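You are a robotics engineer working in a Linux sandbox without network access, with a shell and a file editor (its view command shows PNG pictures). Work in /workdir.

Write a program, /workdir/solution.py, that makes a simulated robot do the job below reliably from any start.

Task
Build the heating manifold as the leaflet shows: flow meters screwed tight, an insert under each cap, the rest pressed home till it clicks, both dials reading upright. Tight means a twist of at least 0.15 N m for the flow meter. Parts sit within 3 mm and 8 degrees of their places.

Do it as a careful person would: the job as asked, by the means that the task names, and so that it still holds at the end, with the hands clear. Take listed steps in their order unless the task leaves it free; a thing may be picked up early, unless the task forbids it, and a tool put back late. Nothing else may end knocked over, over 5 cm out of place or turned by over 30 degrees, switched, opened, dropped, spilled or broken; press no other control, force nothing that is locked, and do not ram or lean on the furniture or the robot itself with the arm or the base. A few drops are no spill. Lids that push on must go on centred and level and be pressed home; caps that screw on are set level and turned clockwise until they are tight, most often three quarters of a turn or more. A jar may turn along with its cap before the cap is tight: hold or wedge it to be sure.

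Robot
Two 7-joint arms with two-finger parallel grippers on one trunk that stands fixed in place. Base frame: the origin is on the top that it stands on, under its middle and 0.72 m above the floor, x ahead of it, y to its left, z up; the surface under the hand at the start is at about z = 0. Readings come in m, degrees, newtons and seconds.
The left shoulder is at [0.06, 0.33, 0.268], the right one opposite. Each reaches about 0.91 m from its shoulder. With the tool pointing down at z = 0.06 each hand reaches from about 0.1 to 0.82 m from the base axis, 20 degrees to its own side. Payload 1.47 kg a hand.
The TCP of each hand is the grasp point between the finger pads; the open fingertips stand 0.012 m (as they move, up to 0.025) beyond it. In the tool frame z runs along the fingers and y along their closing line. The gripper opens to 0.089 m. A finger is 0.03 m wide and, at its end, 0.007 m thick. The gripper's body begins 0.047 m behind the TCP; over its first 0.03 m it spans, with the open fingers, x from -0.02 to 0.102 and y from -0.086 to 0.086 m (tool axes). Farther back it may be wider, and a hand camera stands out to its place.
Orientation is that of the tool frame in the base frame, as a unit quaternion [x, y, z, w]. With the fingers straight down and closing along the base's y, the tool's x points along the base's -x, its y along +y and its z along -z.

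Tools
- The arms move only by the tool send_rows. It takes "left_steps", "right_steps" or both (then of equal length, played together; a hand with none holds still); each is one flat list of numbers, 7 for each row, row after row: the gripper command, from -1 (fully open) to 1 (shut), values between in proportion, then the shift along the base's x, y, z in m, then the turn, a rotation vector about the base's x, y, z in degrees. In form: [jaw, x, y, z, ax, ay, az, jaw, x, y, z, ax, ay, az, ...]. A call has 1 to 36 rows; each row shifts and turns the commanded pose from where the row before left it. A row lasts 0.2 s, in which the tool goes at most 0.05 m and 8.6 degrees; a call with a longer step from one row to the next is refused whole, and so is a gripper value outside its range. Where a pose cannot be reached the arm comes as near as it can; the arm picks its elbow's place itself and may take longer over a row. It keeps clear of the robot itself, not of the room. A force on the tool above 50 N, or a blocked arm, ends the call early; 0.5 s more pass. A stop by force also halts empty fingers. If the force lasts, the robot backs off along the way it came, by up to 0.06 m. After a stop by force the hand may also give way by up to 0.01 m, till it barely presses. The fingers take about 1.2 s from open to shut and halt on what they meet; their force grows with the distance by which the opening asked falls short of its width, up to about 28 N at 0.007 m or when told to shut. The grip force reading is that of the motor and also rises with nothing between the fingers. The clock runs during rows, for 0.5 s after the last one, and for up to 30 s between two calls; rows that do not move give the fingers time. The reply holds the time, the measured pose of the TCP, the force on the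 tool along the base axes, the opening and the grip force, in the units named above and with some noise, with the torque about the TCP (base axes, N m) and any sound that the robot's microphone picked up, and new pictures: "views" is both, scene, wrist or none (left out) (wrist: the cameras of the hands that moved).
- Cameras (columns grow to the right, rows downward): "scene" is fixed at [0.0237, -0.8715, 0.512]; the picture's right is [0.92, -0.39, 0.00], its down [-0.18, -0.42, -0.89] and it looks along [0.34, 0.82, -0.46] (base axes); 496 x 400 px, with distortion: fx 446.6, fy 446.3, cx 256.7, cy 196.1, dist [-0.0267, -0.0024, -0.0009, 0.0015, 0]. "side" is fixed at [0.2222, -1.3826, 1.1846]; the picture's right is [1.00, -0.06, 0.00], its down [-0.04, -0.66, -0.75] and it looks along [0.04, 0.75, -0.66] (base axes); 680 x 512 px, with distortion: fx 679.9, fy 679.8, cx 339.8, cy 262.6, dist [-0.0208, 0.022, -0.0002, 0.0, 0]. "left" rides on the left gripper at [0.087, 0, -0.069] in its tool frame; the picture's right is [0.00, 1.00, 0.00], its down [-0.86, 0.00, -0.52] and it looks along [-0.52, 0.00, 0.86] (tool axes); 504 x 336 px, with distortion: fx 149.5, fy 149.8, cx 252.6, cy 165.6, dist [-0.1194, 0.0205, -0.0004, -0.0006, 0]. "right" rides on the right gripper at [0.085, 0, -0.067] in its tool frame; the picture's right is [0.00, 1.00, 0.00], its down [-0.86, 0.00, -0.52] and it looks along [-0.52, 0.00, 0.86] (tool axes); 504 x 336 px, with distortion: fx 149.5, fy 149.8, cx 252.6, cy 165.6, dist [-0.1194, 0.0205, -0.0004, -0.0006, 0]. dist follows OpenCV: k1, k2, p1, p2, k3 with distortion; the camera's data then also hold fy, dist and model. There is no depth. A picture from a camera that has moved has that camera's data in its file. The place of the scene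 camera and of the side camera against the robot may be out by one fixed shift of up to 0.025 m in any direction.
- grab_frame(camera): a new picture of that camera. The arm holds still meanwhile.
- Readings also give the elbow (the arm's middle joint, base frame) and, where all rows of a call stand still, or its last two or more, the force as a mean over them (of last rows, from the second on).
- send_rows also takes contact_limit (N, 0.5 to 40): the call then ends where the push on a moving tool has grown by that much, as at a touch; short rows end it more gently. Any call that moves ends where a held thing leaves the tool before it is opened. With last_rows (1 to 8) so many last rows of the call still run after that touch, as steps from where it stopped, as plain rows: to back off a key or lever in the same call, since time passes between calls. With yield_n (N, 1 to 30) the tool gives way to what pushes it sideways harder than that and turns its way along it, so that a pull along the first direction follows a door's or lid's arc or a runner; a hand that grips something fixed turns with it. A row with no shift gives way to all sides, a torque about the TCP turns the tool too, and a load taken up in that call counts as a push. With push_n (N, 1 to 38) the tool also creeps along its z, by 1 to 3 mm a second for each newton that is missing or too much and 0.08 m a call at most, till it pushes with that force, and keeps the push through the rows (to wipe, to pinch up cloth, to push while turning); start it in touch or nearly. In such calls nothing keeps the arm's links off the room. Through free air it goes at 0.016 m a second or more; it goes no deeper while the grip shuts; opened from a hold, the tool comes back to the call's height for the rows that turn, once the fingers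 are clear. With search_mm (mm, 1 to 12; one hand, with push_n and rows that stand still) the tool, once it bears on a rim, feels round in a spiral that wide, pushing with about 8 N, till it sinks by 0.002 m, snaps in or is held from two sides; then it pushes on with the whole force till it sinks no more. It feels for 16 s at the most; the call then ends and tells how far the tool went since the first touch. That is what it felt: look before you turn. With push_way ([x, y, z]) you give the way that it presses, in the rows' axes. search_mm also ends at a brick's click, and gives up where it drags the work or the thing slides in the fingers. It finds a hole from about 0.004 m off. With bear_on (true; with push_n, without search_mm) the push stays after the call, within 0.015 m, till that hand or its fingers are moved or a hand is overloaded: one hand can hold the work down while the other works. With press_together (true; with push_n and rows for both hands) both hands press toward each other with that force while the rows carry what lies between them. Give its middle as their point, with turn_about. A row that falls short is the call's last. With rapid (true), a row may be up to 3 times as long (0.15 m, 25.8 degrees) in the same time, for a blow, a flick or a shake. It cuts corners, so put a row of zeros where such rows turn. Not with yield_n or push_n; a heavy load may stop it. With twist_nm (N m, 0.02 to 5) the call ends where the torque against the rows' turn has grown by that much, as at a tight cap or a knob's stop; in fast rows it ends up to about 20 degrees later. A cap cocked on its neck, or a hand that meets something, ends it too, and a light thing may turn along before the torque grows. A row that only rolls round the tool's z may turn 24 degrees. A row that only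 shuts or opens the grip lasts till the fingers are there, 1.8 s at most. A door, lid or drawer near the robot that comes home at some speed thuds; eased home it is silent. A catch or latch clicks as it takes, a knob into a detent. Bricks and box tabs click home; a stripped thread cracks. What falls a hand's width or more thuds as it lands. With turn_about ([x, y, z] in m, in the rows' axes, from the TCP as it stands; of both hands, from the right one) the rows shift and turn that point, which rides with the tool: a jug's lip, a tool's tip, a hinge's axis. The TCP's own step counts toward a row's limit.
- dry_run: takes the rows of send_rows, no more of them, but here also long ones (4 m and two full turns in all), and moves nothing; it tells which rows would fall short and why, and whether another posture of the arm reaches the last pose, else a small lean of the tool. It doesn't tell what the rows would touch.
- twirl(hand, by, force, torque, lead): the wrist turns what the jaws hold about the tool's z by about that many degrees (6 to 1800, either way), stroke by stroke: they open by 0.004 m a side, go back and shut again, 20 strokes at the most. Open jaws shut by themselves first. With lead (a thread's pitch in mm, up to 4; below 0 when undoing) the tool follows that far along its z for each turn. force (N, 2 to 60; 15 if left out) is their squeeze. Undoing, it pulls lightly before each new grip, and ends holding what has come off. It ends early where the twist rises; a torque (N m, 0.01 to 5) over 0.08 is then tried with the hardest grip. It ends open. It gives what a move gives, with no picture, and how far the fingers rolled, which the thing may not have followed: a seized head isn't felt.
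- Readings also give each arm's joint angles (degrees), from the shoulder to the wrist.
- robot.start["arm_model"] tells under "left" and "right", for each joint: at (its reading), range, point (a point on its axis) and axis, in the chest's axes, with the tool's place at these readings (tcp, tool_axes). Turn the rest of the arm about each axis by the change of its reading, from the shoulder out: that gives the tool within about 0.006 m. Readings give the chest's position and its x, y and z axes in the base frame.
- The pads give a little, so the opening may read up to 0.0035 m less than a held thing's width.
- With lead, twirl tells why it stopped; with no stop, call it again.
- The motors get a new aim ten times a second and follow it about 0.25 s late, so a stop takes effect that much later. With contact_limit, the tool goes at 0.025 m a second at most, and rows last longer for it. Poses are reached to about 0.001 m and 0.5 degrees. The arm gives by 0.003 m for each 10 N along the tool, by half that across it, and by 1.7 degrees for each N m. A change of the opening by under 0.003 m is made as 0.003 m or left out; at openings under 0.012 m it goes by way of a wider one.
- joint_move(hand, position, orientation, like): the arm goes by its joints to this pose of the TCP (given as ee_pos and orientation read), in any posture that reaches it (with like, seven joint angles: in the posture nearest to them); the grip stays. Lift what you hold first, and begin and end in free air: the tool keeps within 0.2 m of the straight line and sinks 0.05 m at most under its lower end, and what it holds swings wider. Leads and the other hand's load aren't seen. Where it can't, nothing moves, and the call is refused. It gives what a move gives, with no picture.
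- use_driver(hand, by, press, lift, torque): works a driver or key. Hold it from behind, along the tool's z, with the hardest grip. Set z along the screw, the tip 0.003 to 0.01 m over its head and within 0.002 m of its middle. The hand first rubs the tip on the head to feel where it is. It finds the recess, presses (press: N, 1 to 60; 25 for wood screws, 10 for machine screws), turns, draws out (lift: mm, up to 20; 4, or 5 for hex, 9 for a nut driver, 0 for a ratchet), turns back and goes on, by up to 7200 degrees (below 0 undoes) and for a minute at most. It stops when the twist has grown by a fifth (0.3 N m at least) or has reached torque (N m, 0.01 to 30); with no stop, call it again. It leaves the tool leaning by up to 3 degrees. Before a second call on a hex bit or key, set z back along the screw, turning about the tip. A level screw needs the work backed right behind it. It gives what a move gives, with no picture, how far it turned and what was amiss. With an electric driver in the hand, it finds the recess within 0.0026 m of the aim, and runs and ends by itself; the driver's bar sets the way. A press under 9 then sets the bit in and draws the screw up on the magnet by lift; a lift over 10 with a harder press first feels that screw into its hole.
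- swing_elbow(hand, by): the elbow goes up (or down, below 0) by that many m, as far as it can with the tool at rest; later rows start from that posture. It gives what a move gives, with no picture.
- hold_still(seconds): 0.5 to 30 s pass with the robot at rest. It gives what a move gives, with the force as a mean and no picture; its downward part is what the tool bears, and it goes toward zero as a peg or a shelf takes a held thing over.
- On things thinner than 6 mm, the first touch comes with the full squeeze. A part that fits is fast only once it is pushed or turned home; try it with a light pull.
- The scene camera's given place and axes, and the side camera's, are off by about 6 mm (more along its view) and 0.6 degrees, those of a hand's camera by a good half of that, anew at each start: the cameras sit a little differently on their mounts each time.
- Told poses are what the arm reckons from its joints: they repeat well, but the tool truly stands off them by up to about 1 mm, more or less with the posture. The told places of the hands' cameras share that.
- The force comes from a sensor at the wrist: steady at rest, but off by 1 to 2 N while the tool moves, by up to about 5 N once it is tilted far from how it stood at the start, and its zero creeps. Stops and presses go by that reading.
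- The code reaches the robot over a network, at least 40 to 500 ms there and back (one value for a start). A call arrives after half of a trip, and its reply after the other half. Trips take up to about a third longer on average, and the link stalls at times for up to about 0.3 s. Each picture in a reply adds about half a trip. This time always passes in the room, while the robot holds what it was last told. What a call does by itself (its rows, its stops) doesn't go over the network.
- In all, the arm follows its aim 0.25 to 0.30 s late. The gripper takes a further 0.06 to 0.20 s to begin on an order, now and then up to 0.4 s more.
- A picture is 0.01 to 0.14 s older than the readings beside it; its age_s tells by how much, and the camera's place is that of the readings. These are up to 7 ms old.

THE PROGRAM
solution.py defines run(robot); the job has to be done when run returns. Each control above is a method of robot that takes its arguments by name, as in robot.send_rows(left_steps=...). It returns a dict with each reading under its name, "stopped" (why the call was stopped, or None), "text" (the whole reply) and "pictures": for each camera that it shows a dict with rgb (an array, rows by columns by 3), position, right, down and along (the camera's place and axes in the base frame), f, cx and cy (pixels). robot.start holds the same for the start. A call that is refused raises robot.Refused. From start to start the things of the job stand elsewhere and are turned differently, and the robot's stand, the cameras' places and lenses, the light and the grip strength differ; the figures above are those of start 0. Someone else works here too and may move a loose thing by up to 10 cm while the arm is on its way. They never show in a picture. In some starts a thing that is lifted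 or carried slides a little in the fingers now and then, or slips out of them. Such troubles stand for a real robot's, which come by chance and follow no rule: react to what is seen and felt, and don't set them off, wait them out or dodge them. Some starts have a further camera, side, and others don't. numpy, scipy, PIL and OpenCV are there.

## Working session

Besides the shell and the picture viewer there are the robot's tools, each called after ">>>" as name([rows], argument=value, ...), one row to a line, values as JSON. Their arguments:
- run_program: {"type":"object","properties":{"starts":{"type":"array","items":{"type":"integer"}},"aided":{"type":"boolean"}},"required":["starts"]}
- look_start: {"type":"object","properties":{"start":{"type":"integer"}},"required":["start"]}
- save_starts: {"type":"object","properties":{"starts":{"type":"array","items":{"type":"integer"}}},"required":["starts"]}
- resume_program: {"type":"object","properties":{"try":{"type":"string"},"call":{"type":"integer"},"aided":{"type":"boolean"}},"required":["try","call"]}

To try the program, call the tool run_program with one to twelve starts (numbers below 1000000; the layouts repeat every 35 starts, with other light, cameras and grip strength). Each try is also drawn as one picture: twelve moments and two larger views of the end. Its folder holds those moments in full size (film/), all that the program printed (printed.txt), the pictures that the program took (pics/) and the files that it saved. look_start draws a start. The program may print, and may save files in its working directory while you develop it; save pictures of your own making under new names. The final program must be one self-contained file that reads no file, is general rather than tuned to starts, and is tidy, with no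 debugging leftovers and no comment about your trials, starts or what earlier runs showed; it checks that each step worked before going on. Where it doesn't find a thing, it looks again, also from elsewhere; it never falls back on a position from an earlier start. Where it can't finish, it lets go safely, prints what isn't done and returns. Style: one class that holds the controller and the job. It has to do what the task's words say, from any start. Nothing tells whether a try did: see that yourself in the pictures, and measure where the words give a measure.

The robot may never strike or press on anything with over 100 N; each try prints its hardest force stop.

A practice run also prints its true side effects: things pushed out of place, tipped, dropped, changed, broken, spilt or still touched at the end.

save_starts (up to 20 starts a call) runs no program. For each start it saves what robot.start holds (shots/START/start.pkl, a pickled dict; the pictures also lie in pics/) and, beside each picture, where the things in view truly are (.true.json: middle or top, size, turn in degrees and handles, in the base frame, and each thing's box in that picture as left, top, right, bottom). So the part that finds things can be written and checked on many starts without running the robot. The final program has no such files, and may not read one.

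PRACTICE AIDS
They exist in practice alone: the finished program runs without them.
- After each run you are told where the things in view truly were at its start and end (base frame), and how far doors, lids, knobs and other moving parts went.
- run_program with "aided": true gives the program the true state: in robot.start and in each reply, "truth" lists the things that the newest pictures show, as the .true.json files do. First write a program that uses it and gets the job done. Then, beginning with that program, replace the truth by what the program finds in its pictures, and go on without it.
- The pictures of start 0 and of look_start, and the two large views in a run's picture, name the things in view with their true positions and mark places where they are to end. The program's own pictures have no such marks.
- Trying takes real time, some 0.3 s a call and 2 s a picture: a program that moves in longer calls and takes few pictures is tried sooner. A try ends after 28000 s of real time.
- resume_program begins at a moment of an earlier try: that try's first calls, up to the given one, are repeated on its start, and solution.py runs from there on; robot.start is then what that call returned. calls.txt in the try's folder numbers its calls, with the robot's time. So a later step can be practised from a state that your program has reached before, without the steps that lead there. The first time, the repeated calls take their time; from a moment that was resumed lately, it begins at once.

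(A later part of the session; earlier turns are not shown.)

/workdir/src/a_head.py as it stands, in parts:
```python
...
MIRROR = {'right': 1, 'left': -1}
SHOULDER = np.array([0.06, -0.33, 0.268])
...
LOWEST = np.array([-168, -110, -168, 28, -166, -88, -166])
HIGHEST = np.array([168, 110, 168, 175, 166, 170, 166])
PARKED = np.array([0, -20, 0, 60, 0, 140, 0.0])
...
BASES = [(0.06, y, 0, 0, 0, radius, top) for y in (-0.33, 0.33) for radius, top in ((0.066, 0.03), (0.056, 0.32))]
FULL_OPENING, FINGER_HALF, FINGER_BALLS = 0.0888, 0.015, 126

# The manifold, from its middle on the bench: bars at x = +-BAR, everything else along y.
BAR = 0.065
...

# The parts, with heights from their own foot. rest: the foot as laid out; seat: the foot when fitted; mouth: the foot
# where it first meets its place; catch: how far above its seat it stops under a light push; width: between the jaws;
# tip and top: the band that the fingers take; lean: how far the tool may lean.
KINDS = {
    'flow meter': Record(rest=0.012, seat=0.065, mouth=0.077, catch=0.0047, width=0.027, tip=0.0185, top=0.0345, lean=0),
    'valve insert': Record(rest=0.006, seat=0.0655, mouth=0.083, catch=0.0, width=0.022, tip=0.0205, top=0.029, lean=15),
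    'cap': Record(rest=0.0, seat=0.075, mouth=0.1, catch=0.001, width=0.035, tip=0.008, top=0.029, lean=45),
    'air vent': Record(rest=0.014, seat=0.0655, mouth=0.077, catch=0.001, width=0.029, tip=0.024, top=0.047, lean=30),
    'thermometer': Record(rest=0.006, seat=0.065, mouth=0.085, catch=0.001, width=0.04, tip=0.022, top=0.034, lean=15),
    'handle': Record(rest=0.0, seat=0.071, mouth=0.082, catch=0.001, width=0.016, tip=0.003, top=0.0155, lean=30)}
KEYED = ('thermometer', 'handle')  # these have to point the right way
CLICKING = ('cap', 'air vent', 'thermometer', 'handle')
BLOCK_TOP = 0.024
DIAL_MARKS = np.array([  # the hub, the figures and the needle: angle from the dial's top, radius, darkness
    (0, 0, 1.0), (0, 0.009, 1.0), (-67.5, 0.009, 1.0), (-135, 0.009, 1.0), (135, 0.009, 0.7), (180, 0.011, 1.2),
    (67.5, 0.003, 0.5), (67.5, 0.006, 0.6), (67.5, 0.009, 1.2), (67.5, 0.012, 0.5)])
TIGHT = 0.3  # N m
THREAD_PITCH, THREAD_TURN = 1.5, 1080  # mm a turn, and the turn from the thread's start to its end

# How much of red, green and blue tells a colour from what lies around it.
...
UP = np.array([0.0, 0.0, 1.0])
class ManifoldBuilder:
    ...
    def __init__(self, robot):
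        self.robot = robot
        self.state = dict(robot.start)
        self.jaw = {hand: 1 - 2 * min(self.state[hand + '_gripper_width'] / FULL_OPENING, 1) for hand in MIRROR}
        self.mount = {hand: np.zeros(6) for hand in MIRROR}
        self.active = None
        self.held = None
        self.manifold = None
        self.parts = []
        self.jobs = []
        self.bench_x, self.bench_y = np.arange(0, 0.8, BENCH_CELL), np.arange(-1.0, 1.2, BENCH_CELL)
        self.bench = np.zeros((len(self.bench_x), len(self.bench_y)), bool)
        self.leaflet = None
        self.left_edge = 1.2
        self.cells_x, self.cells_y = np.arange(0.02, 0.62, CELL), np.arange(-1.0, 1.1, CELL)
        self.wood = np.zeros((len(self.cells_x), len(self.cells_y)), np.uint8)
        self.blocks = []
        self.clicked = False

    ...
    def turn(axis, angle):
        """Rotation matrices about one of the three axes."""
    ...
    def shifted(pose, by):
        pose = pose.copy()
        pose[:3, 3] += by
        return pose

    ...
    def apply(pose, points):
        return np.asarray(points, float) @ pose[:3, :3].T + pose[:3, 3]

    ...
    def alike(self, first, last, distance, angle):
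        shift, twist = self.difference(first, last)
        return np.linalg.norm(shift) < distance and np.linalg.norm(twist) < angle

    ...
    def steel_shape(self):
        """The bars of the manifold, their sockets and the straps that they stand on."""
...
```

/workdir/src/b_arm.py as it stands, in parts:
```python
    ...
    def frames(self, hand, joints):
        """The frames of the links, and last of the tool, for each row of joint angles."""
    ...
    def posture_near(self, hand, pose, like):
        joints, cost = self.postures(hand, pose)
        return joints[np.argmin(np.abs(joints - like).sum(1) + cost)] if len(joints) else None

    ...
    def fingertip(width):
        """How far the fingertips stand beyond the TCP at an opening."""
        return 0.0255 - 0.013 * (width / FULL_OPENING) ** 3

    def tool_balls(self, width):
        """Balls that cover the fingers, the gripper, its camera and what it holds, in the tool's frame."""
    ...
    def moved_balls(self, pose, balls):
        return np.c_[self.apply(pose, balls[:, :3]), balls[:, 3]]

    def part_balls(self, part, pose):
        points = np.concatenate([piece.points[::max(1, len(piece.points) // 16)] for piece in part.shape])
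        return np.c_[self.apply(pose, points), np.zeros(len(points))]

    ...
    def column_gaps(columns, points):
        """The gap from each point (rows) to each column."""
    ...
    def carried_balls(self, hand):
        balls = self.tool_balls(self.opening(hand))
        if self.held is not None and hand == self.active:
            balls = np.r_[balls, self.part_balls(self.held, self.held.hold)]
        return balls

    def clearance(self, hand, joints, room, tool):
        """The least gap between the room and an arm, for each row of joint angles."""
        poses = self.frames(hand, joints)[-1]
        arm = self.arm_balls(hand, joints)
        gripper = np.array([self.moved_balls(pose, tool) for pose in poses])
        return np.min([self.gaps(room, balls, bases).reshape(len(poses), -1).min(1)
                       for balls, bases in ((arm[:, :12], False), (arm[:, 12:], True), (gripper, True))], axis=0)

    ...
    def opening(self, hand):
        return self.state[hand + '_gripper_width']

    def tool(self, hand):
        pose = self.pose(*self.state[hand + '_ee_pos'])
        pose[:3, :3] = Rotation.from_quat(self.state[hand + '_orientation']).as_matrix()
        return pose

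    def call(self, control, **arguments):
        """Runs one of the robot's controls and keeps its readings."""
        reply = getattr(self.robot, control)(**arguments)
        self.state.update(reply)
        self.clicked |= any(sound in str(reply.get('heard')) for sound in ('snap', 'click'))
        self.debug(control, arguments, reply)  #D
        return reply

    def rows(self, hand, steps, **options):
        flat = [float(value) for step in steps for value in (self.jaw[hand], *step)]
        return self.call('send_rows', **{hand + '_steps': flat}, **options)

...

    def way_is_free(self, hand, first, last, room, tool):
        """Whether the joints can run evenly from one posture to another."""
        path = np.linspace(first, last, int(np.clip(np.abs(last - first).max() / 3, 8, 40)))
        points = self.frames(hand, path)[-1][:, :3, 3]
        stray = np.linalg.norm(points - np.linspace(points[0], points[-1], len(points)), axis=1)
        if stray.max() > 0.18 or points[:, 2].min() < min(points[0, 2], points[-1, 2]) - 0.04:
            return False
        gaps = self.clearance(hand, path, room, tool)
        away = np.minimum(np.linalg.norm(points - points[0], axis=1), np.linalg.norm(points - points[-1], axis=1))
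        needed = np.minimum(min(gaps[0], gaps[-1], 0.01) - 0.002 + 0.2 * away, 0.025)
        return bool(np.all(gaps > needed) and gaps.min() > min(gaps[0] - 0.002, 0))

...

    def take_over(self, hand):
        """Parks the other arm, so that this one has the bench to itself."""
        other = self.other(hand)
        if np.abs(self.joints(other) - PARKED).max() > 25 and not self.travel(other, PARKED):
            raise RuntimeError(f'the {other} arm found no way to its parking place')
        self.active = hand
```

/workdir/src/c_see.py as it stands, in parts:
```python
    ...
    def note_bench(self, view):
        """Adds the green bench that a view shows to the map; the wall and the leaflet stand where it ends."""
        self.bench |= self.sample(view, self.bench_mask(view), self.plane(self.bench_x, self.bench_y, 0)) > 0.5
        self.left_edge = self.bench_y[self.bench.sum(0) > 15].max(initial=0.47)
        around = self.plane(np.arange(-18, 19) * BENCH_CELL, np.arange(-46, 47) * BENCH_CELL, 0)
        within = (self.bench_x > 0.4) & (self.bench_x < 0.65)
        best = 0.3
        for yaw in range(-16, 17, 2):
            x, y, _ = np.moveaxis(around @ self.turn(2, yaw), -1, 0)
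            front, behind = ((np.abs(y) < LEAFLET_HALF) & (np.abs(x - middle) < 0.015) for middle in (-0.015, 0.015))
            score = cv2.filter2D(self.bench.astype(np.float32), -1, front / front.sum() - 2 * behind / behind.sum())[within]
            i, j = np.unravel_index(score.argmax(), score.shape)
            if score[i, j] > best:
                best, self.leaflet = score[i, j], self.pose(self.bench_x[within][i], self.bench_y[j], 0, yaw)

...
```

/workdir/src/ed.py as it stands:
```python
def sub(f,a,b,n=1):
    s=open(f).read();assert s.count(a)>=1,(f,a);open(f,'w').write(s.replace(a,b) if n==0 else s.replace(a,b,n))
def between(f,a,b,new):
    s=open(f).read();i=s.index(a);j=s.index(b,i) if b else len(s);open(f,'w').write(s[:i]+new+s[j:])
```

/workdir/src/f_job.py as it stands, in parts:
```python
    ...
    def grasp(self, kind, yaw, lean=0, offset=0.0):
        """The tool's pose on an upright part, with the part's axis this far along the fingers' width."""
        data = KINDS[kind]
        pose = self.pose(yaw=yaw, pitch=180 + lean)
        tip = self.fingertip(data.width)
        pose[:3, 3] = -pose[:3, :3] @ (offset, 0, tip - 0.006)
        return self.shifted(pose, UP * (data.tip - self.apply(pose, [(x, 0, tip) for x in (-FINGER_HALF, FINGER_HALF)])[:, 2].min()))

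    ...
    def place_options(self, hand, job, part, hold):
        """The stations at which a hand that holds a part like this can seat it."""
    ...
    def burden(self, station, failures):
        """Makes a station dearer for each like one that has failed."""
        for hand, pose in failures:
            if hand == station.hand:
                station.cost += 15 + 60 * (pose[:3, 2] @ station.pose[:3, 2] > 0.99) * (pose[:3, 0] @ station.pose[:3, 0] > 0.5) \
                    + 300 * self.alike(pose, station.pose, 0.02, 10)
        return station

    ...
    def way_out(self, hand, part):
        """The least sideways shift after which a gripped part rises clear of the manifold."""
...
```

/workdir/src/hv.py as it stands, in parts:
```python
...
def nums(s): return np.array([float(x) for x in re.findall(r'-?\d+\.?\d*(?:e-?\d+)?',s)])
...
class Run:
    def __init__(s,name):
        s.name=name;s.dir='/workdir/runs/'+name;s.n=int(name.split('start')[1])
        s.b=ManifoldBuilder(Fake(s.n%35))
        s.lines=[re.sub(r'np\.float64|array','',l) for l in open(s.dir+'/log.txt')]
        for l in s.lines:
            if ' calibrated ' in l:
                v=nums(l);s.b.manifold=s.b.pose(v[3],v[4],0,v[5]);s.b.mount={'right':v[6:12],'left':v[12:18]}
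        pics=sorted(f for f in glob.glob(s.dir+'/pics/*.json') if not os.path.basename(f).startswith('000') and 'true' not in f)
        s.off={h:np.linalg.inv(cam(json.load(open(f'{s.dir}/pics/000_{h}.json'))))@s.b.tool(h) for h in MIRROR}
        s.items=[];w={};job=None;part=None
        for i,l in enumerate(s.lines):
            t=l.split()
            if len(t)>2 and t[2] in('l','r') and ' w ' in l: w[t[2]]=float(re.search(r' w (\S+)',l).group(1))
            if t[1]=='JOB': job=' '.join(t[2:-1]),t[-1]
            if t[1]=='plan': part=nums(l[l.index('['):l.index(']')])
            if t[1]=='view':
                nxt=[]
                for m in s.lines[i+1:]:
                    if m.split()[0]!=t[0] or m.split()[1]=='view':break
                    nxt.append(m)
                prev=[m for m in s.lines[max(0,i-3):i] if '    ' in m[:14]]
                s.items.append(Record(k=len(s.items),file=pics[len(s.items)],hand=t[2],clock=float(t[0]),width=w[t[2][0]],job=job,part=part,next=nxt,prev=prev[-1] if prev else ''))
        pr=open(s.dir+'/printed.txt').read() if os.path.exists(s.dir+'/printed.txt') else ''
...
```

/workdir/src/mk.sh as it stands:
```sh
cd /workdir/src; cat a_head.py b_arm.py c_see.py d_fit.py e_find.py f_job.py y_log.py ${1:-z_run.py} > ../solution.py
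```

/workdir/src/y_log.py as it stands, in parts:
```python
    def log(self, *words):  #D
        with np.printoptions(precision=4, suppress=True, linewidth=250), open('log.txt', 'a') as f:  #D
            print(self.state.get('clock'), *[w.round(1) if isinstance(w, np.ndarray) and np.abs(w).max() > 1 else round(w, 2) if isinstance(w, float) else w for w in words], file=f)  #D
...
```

```bash
cd /workdir/src; mkdir -p ../bak/v14; cp *.py ../bak/v14/; python3 - <<'EOF'
from ed import *
# ---- constants
sub('a_head.py',"""KEYED = (""","""# Shallow grips that only serve to lay a hemmed-in handle aside: across the ends of its blade, and on half of the blade.
BLADE_GRIPS = [Record(width=0.054, tip=0.011, top=0.019, lean=30, yaws=(0, 180), offsets=OFFSETS),
               Record(width=0.007, tip=0.011, top=0.019, lean=0, yaws=(-90, 90), offsets=(-0.027, 0.027, -0.034, 0.034))]
KEYED = (""")
between('a_head.py',"# The parts, with heights","# Shallow grips","""# The parts, with heights from their own foot. rest: the foot as laid out; seat: the foot when fitted; mouth: the foot
# where it first meets its place; catch: how far above its seat it stops under a light push.
KINDS = {'flow meter': Record(rest=0.012, seat=0.065, mouth=0.077, catch=0.0047),
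         'valve insert': Record(rest=0.006, seat=0.0655, mouth=0.083, catch=0.0),
         'cap': Record(rest=0.0, seat=0.075, mouth=0.1, catch=0.001),
         'air vent': Record(rest=0.014, seat=0.0655, mouth=0.077, catch=0.001),
         'thermometer': Record(rest=0.006, seat=0.065, mouth=0.085, catch=0.001),
         'handle': Record(rest=0.0, seat=0.071, mouth=0.082, catch=0.001)}

# How each is gripped. width: between the jaws; tip and top: the band that the fingers take; lean: how far the tool may
# lean; yaws: how it may be turned; offsets: where the part's axis may lie along the fingers' width.
ALL_ROUND, OFFSETS = range(0, 360, 15), (0, -0.005, 0.005, -0.009, 0.009)
GRIPS = {'flow meter': Record(width=0.027, tip=0.0185, top=0.0345, lean=0, yaws=ALL_ROUND, offsets=OFFSETS),
         'valve insert': Record(width=0.022, tip=0.0205, top=0.029, lean=15, yaws=ALL_ROUND, offsets=OFFSETS),
         'cap': Record(width=0.035, tip=0.008, top=0.029, lean=45, yaws=ALL_ROUND, offsets=OFFSETS),
         'air vent': Record(width=0.029, tip=0.024, top=0.047, lean=30, yaws=ALL_ROUND, offsets=OFFSETS),
         'thermometer': Record(width=0.04, tip=0.022, top=0.034, lean=15, yaws=ALL_ROUND, offsets=OFFSETS),
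         'handle': Record(width=0.016, tip=0.003, top=0.0155, lean=30, yaws=(-90, 90), offsets=OFFSETS)}
""")
sub('a_head.py',"FULL_OPENING, FINGER_HALF, FINGER_BALLS = 0.0888, 0.015, 126\n","FULL_OPENING, FINGER_HALF, FINGER_BALLS = 0.0888, 0.015, 126\nGIVE = np.array([0.00015, 0.00015, 0.0003])  # m for each N, along the tool's axes\n")
sub('a_head.py',"        self.active = None\n","        self.trail = {hand: [] for hand in MIRROR}\n        self.dice = np.random.default_rng(0)\n        self.active = None\n")
# ---- routes
between('b_arm.py',"    def way_is_free","    def take_over",'''    def way_is_free(self, hand, first, last, room, tool, margin):
        """Whether the joints can run evenly from one posture to another."""
        path = np.linspace(first, last, int(np.clip(np.abs(last - first).max() / 3, 8, 40)))
        points = self.frames(hand, path)[-1][:, :3, 3]
        stray = np.linalg.norm(points - np.linspace(points[0], points[-1], len(points)), axis=1)
        if stray.max() > 0.18 or points[:, 2].min() < min(points[0, 2], points[-1, 2]) - 0.04:
            return False
        gaps = self.clearance(hand, path, room, tool)
        away = np.minimum(np.linalg.norm(points - points[0], axis=1), np.linalg.norm(points - points[-1], axis=1))
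        needed = np.minimum(min(gaps[0], gaps[-1], 0.01) - 0.002 + 8 * margin * away, margin)
        return bool(np.all(gaps > needed) and gaps.min() > min(gaps[0] - 0.002, 0))

    def waypoints(self, hand, start, goal):
        """Postures that a way may lead through: raised ones, ones with the elbow opened, and the last ones visited."""
        nodes = [(start + goal) / 2 - (0, by, 0, 0, 0, -by, 0) for by in (15, 35)]
        for joints in (start, goal):
            pose = self.frames(hand, joints)[-1][0]
            nodes += [self.posture_near(hand, self.shifted(pose, lift * UP), joints) for lift in (0.06, 0.13)]
            nodes += [joints - (0, by, 0, 0, 0, -by, 0) for by in (12, 30)]
            nodes += [np.r_[joints[0] + joints[2], -25, 0, elbow, joints[4], wrist, joints[6]]
                      for elbow, wrist in ((60, 60), (115, 85))]
        return [PARKED] + self.trail[hand][-3:] + [joints for joints in nodes if joints is not None]

    @staticmethod
    def shortest_way(nodes, is_free):
        """The indices on the shortest way from the last node to the first one; None where there is none."""
        queue, done = [(0.0, [len(nodes) - 1])], set()
        while queue:
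            cost, way = heapq.heappop(queue)
            if way[-1] in done or len(way) > 1 and not is_free(*way[-2:]):
                continue
            if way[-1] == 0:
                return way
            done.add(way[-1])
            for i in set(range(len(nodes))) - done:
                first, last = nodes[way[-1]], nodes[i]
                # The wrist can't turn over while the elbow is folded.
                tight = max(first[3], last[3], 140) - 140 if abs(first[4] - last[4]) > 45 else 0
                heapq.heappush(queue, (cost + 40 + np.linalg.norm(last - first) + 20 * tight, way + [i]))
        return None

    def travel(self, hand, goal, pose=None):
        """Takes an arm through free air to a posture, and tells whether it got there."""
        room, tool = self.room(hand), self.carried_balls(hand)
        tool = np.r_[tool[:FINGER_BALLS:3], tool[FINGER_BALLS:]]
        nodes, legs, refusals = [goal], {}, []
        margins = [0.025, 0.025, 0.015, 0.008]

        def is_free(i, j):
            if (i, j) not in legs:
                legs[i, j] = self.way_is_free(hand, nodes[i], nodes[j], room, tool, margins[0])
            return legs[i, j] and (i, j) not in refusals and j not in refusals

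        def add(postures):
            postures = np.clip(postures, LOWEST + 2, HIGHEST - 2)
            nodes.extend([*postures[self.clearance(hand, postures, room, tool) > 0.003], self.joints(hand)])

        add(self.waypoints(hand, self.joints(hand), goal))
        for _ in range(20):
            way = self.shortest_way(nodes, is_free)
            if way is None:
                margins.pop(0)
                if not margins:
                    break
                legs.clear()
                add(np.repeat([nodes[-1], goal, (nodes[-1] + goal) / 2], 10, 0)
                    + self.dice.normal((0, -10, 0, 0, 0, 10, 0), (15, 12, 5, 15, 15, 20, 25), (30, 7)))
                continue
            aim = pose if way[1] == 0 and pose is not None else self.frames(hand, nodes[way[1]])[-1][0]
            try:
                reply = self.call('joint_move', hand=hand, position=aim[:3, 3].tolist(), like=nodes[way[1]].tolist(),
                                  orientation=Rotation.from_matrix(aim[:3, :3]).as_quat().tolist())
            except self.robot.Refused as why:
                self.log('REFUSED', nodes[-1], nodes[way[1]], str(why)[:60])  #D
                refusals.append((way[0], way[1]))
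                if sum(leg[1] == 0 for leg in refusals if isinstance(leg, tuple)) > 2:
                    break
                continue
            self.trail[hand].append(nodes[-1])
            if reply['stopped'] or way[1] == 0:
                return not reply['stopped']
            refusals += [way[0], way[1]]
            nodes.append(self.joints(hand))
        self.log('NO WAY', hand, self.joints(hand), goal)  #D
        return False

''')
EOF
```

```text
(no output)
```

```bash
cd /workdir/src; python3 - <<'EOF'
from ed import *
between('b_arm.py',"    @staticmethod\n    def shortest_way","    def take_over",'''    @staticmethod
    def first_leg(nodes, is_free):
        """Where the shortest way from node 0 to node 1 leads first; None where there is no way."""
        queue, done = [(0.0, [0])], set()
        while queue:
            cost, way = heapq.heappop(queue)
            if way[-1] in done or len(way) > 1 and not is_free(*way[-2:]):
                continue
            if way[-1] == 1:
                return way[1]
            done.add(way[-1])
            for i in set(range(len(nodes))) - done:
                first, last = nodes[way[-1]], nodes[i]
                # The wrist can't turn over while the elbow is folded.
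                folded = max(first[3], last[3], 140) - 140 if abs(first[4] - last[4]) > 45 else 0
                heapq.heappush(queue, (cost + 40 + np.linalg.norm(last - first) + 20 * folded, way + [i]))
        return None

    def travel(self, hand, goal, pose=None):
        """Takes an arm through free air to a posture, and tells whether it got there."""
        room, tool = self.room(hand), self.carried_balls(hand)
        tool = np.r_[tool[:FINGER_BALLS:3], tool[FINGER_BALLS:]]
        nodes, checked, tried, margins = [self.joints(hand), goal], {}, [], [0.025, 0.025, 0.015, 0.008]

        def is_free(i, j):
            key = (nodes[i].tobytes(), j, margins[0])
            if key not in checked:
                checked[key] = self.way_is_free(hand, nodes[i], nodes[j], room, tool, margins[0])
            return checked[key] and not any(j == to and (j > 1 or np.array_equal(start, nodes[i])) for start, to in tried)

        def add(postures):
            postures = np.clip(postures, LOWEST + 2, HIGHEST - 2)
            nodes.extend(postures[self.clearance(hand, postures, room, tool) > 0.003])

        add(self.waypoints(hand, *nodes))
        while margins and len(tried) < 16 and sum(to == 1 for _, to in tried) < 3:
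            to = self.first_leg(nodes, is_free)
            if to is None:
                margins.pop(0)
                add(np.repeat([nodes[0], goal, (nodes[0] + goal) / 2], 10, 0)
                    + self.dice.normal((0, -10, 0, 0, 0, 10, 0), (15, 12, 5, 15, 15, 20, 25), (30, 7)))
                continue
            tried.append((nodes[0], to))
            aim = pose if to == 1 and pose is not None else self.frames(hand, nodes[to])[-1][0]
            try:
                reply = self.call('joint_move', hand=hand, position=aim[:3, 3].tolist(), like=nodes[to].tolist(),
                                  orientation=Rotation.from_matrix(aim[:3, :3]).as_quat().tolist())
            except self.robot.Refused:
                self.log('REFUSED', nodes[0], nodes[to])  #D
                continue
            self.trail[hand].append(nodes[0])
            if reply['stopped'] or to == 1:
                return not reply['stopped']
            nodes[0] = self.joints(hand)
        self.log('NO WAY', hand, self.joints(hand), goal)  #D
        return False

''')
sub('b_arm.py','''    def tool(self, hand):''','''    def force(self, hand):
        return np.array(self.state[hand + '_wrist_force'], float)

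    def tool(self, hand):''')
sub('b_arm.py','''    def way_is_free''','''    def bear(self, hand, force, idle):
        """Steps the tool so that it presses straight down with this force; idle is the reading with no touch."""
        axes = self.tool(hand)[:3, :3]
        step = -axes @ (GIVE * ((force * UP - self.force(hand) + idle) @ axes))
        self.rows(hand, [np.r_[step / 2, 0, 0, 0]] * 2 + [np.zeros(6)] * 2)

    def way_is_free''')
# leaflet: near the manifold
sub('c_see.py',"""            score = cv2.filter2D(self.bench.astype(np.float32), -1, front / front.sum() - 2 * behind / behind.sum())[within]
""","""            score = cv2.filter2D(self.bench.astype(np.float32), -1, front / front.sum() - 2 * behind / behind.sum())
            score = score[within] - astray
""")
sub('c_see.py',"""        best = 0.3
""","""        astray = 0 if self.manifold is None else 2 * np.maximum(np.abs(self.bench_y - self.manifold[1, 3]) - 0.1, 0)
        best = 0.3
""")
EOF
cat > /tmp/new_plan.py <<'EOF'
    # ---------------------------------------------------------------- planning grasps

    def grasp(self, grip, yaw, lean=0, offset=0.0):
        """The tool's pose on an upright part, with the part's axis this far along the fingers' width."""
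        pose, tip = self.pose(yaw=yaw, pitch=180 + lean), self.fingertip(grip.width)
        pose[:3, 3] = -pose[:3, :3] @ (offset, 0, tip - 0.006)
        corners = self.apply(pose, [(-FINGER_HALF, 0, tip), (FINGER_HALF, 0, tip)])
        return self.shifted(pose, UP * (grip.tip - corners[:, 2].min()))

    def styles(self, grips):
        """The ways to lean and shift these grips so that the fingers still cover enough of the part, the plainest first."""
        styles = []
        for grip in grips:
            for lean, offset in product(range(-grip.lean, grip.lean + 1, 15), grip.offsets):
                edge = self.apply(self.grasp(grip, 0, lean, offset), (offset, 0, self.fingertip(grip.width)))
                if grip.top - edge[2] > 0.0042:
                    price = 1.5 * abs(lean) + 4000 * (abs(offset) - abs(grip.offsets[0])) + 20 * grips.index(grip)
                    styles.append(Record(grip=grip, lean=lean, offset=offset, price=price))
        return sorted(styles, key=lambda style: style.price)

EOF
python3 - <<'EOF'
import sys;sys.path.insert(0,'/workdir/src')
from ed import *
f='/workdir/src/f_job.py'
between(f,"    # ---------------------------------------------------------------- planning grasps","    def station",open('/tmp/new_plan.py').read())
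between(f,"    def place_options","    def burden",'''    def place_options(self, hand, job, part, hold, grip):
        """The stations at which a hand that holds a part like this can seat it."""
        room, turns = self.room(hand, part), ALL_ROUND
        start = self.yaw(job.seat @ np.linalg.inv(hold))
        if job.kind in KEYED:
            turns, start = (0,) if job.fitting else (0, -30, 30), 0
        poses = [job.seat @ self.pose(yaw=turn - start) @ np.linalg.inv(hold) for turn in turns]
        stations = [self.station(hand, pose, grip.width + 0.009, room, self.part_balls(part, hold), job.travel + 0.02)
                    for pose in poses]
        return [self.burden(station, job.failures) for station in stations if station]

''')
between(f,"    def plan_pick","    def way_out",'''    def pick_options(self, hand, part, style):
        """The stations at which a hand can take a part in this style."""
        room = self.room(hand, part)
        stand = part.pose if part.kind == 'handle' else self.pose(*part.pose[:3, 3])
        for yaw in style.grip.yaws:
            pose = stand @ self.grasp(style.grip, yaw, style.lean, style.offset)
            for spare, price in ((0.012, 0), (0.007, 60)):
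                station = self.station(hand, pose, style.grip.width + spare, room, np.zeros((0, 4)), 0.055)
                if station:
                    there = self.alike(self.tool(hand), station.hover, 0.015, 8)
                    station.cost += style.price + price + 25 * (hand != self.active) + 15 * (not there) \\
                        + 0.05 * np.linalg.norm(station.joints - self.joints(hand))
                    yield Record(**vars(self.burden(station, part.failures)), part=part, grip=style.grip, there=there)
                    break

    def plan_pick(self, job, parts):
        """The best grasp on one of these parts, among those that can also seat it."""
        best = None
        for style in self.styles([GRIPS[job.kind]] + BLADE_GRIPS * (job.kind == 'handle' and not job.fitting)):
            if best and style.price > best.cost - 25:
                break
            for hand in MIRROR:
                places = None
                for part in parts:
                    if np.linalg.norm(part.pose[:2, 3] - SHOULDER[:2] * (1, MIRROR[hand])) > 0.72 + 0.004 * abs(style.lean):
                        continue
                    for plan in self.pick_options(hand, part, style):
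                        if best and plan.cost > best.cost:
                            continue
                        if places is None or job.kind in KEYED:
                            places = self.place_options(hand, job, part, np.linalg.inv(plan.pose) @ part.pose, style.grip)
                        plan.cost += min((place.cost + 0.05 * np.linalg.norm(place.joints - plan.joints)
                                          for place in places), default=np.inf)
                        if plan.cost < (best.cost if best else np.inf):
                            best = plan
                            best.style = (style.grip.width, round(self.yaw(plan.pose)), style.lean, style.offset)  #D
        return best

''')
between(f,"    def way_out","    # ---------------------------------------------------------------- the job",'''    def way_out(self, hand, part):
        """The sideways shift after which a gripped part rises clear of the manifold."""
        columns = np.array(self.columns(self.steel_shape(), self.manifold))
        outline = self.apply(part.pose, np.concatenate([piece.points for piece in part.shape])) + 0.009 * UP
        room, tool = self.room(hand, part), self.moved_balls(self.tool(hand), self.tool_balls(self.opening(hand)))
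        best, least = np.zeros(3), min(self.gaps(room, tool).min(), 0.002) - 0.0005
        for distance in np.arange(0.002, 0.03, 0.002):
            gap = self.column_gaps(columns, outline + best).min()
            if gap > (0.002 if KINDS[part.kind].rest else 0.007):
                break
            for shift in distance * self.turn(2, ALL_ROUND)[:, :, 0]:
                wider = self.column_gaps(columns, outline + shift).min()
                if wider > gap and self.gaps(room, tool + (*shift[:2], 0.002, 0)).min() > least:
                    best, gap = shift, wider
        return best

''')
EOF
grep -n "KINDS\[[a-z.]*\]\.\(width\|tip\|top\|lean\)\|data\.\(width\|tip\|top\|lean\)\|self.grasp(" /workdir/src/[a-f]_*.py
```

```text
/workdir/src/f_job.py:15:                edge = self.apply(self.grasp(grip, 0, lean, offset), (offset, 0, self.fingertip(grip.width)))
/workdir/src/f_job.py:79:            pose = stand @ self.grasp(style.grip, yaw, style.lean, style.offset)
/workdir/src/f_job.py:181:        return -0.005 < self.opening(hand) - KINDS[kind].width < 0.003
/workdir/src/f_job.py:320:        self.glide(hand, [stand @ self.grasp(part.kind, self.yaw(self.tool(hand)))], 0.005, True)
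```

```bash
cd /workdir/src; cat > t_fit.py <<'EOF'
from hv import *
import collections
D=collections.defaultdict(list);C=[]
for f in sorted(glob.glob('/workdir/runs/'+sys.argv[1]+'/log.txt')):
    job=None
    for l in open(f):
        t=l.split()
        if t[1]=='JOB': job=' '.join(t[2:-1])
        if t[1]=='calibrated': C.append(float(t[2]))
        if t[1]=='fitted':
            v=nums(re.sub(r'np\.float64|array','',l))
            D[job].append(v[1:] if len(v)>2 else np.full(6,np.nan))
print('cal',np.round(sorted(C),2))
for k,v in D.items():
    v=np.array(v);ok=~np.isnan(v[:,0]);w=v[ok]
    print(k,len(v),'none',(~ok).sum(),'off max',np.hypot(w[:,0],w[:,1]).max().round(1),'share',np.percentile(w[:,3],[0,10,50]),'count',np.percentile(w[:,4],[0,10,50]),'yaw',np.abs(w[:,5]).max() if k in KEYED else '')
EOF
sh mk.sh; python3 t_fit.py '01[34]_*'; grep -h " TIGHT\|NOT TIGHT" ../runs/01[34]_*/log.txt | cut -d' ' -f2- | sort | uniq -c | awk '{print $2,$3}' | sort -k2 -n | sed -n '1,3p;$p'
```

```text
cal [0.77 0.78 0.78 0.78 0.79 0.8  0.81 0.81 0.85 0.86 0.88 0.89 0.9  0.9  0.91 0.91]
flow meter 63 none 0 off max 2.8 share [0.85 0.88 0.94] count [33. 34. 35.] yaw 
valve insert 59 none 34 off max 3.8 share [0.5   0.544 0.59 ] count [33. 41. 43.] yaw 
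cap 57 none 0 off max 2.1 share [0.7    0.8365 0.95  ] count [56. 59. 60.] yaw 
air vent 26 none 3 off max 3.8 share [0.48   0.5769 0.77  ] count [50.  54.2 58. ] yaw 
thermometer 24 none 0 off max 3.6 share [0.88 0.97 1.  ] count [ 98. 101. 105.] yaw 6.923363979686966
handle 17 none 0 off max 3.7 share [0.76  0.912 0.97 ] count [45. 53. 58.] yaw 0.7
TIGHT 1060.0
TIGHT 1062.0
TIGHT 1063.0
TIGHT 1126.0
```

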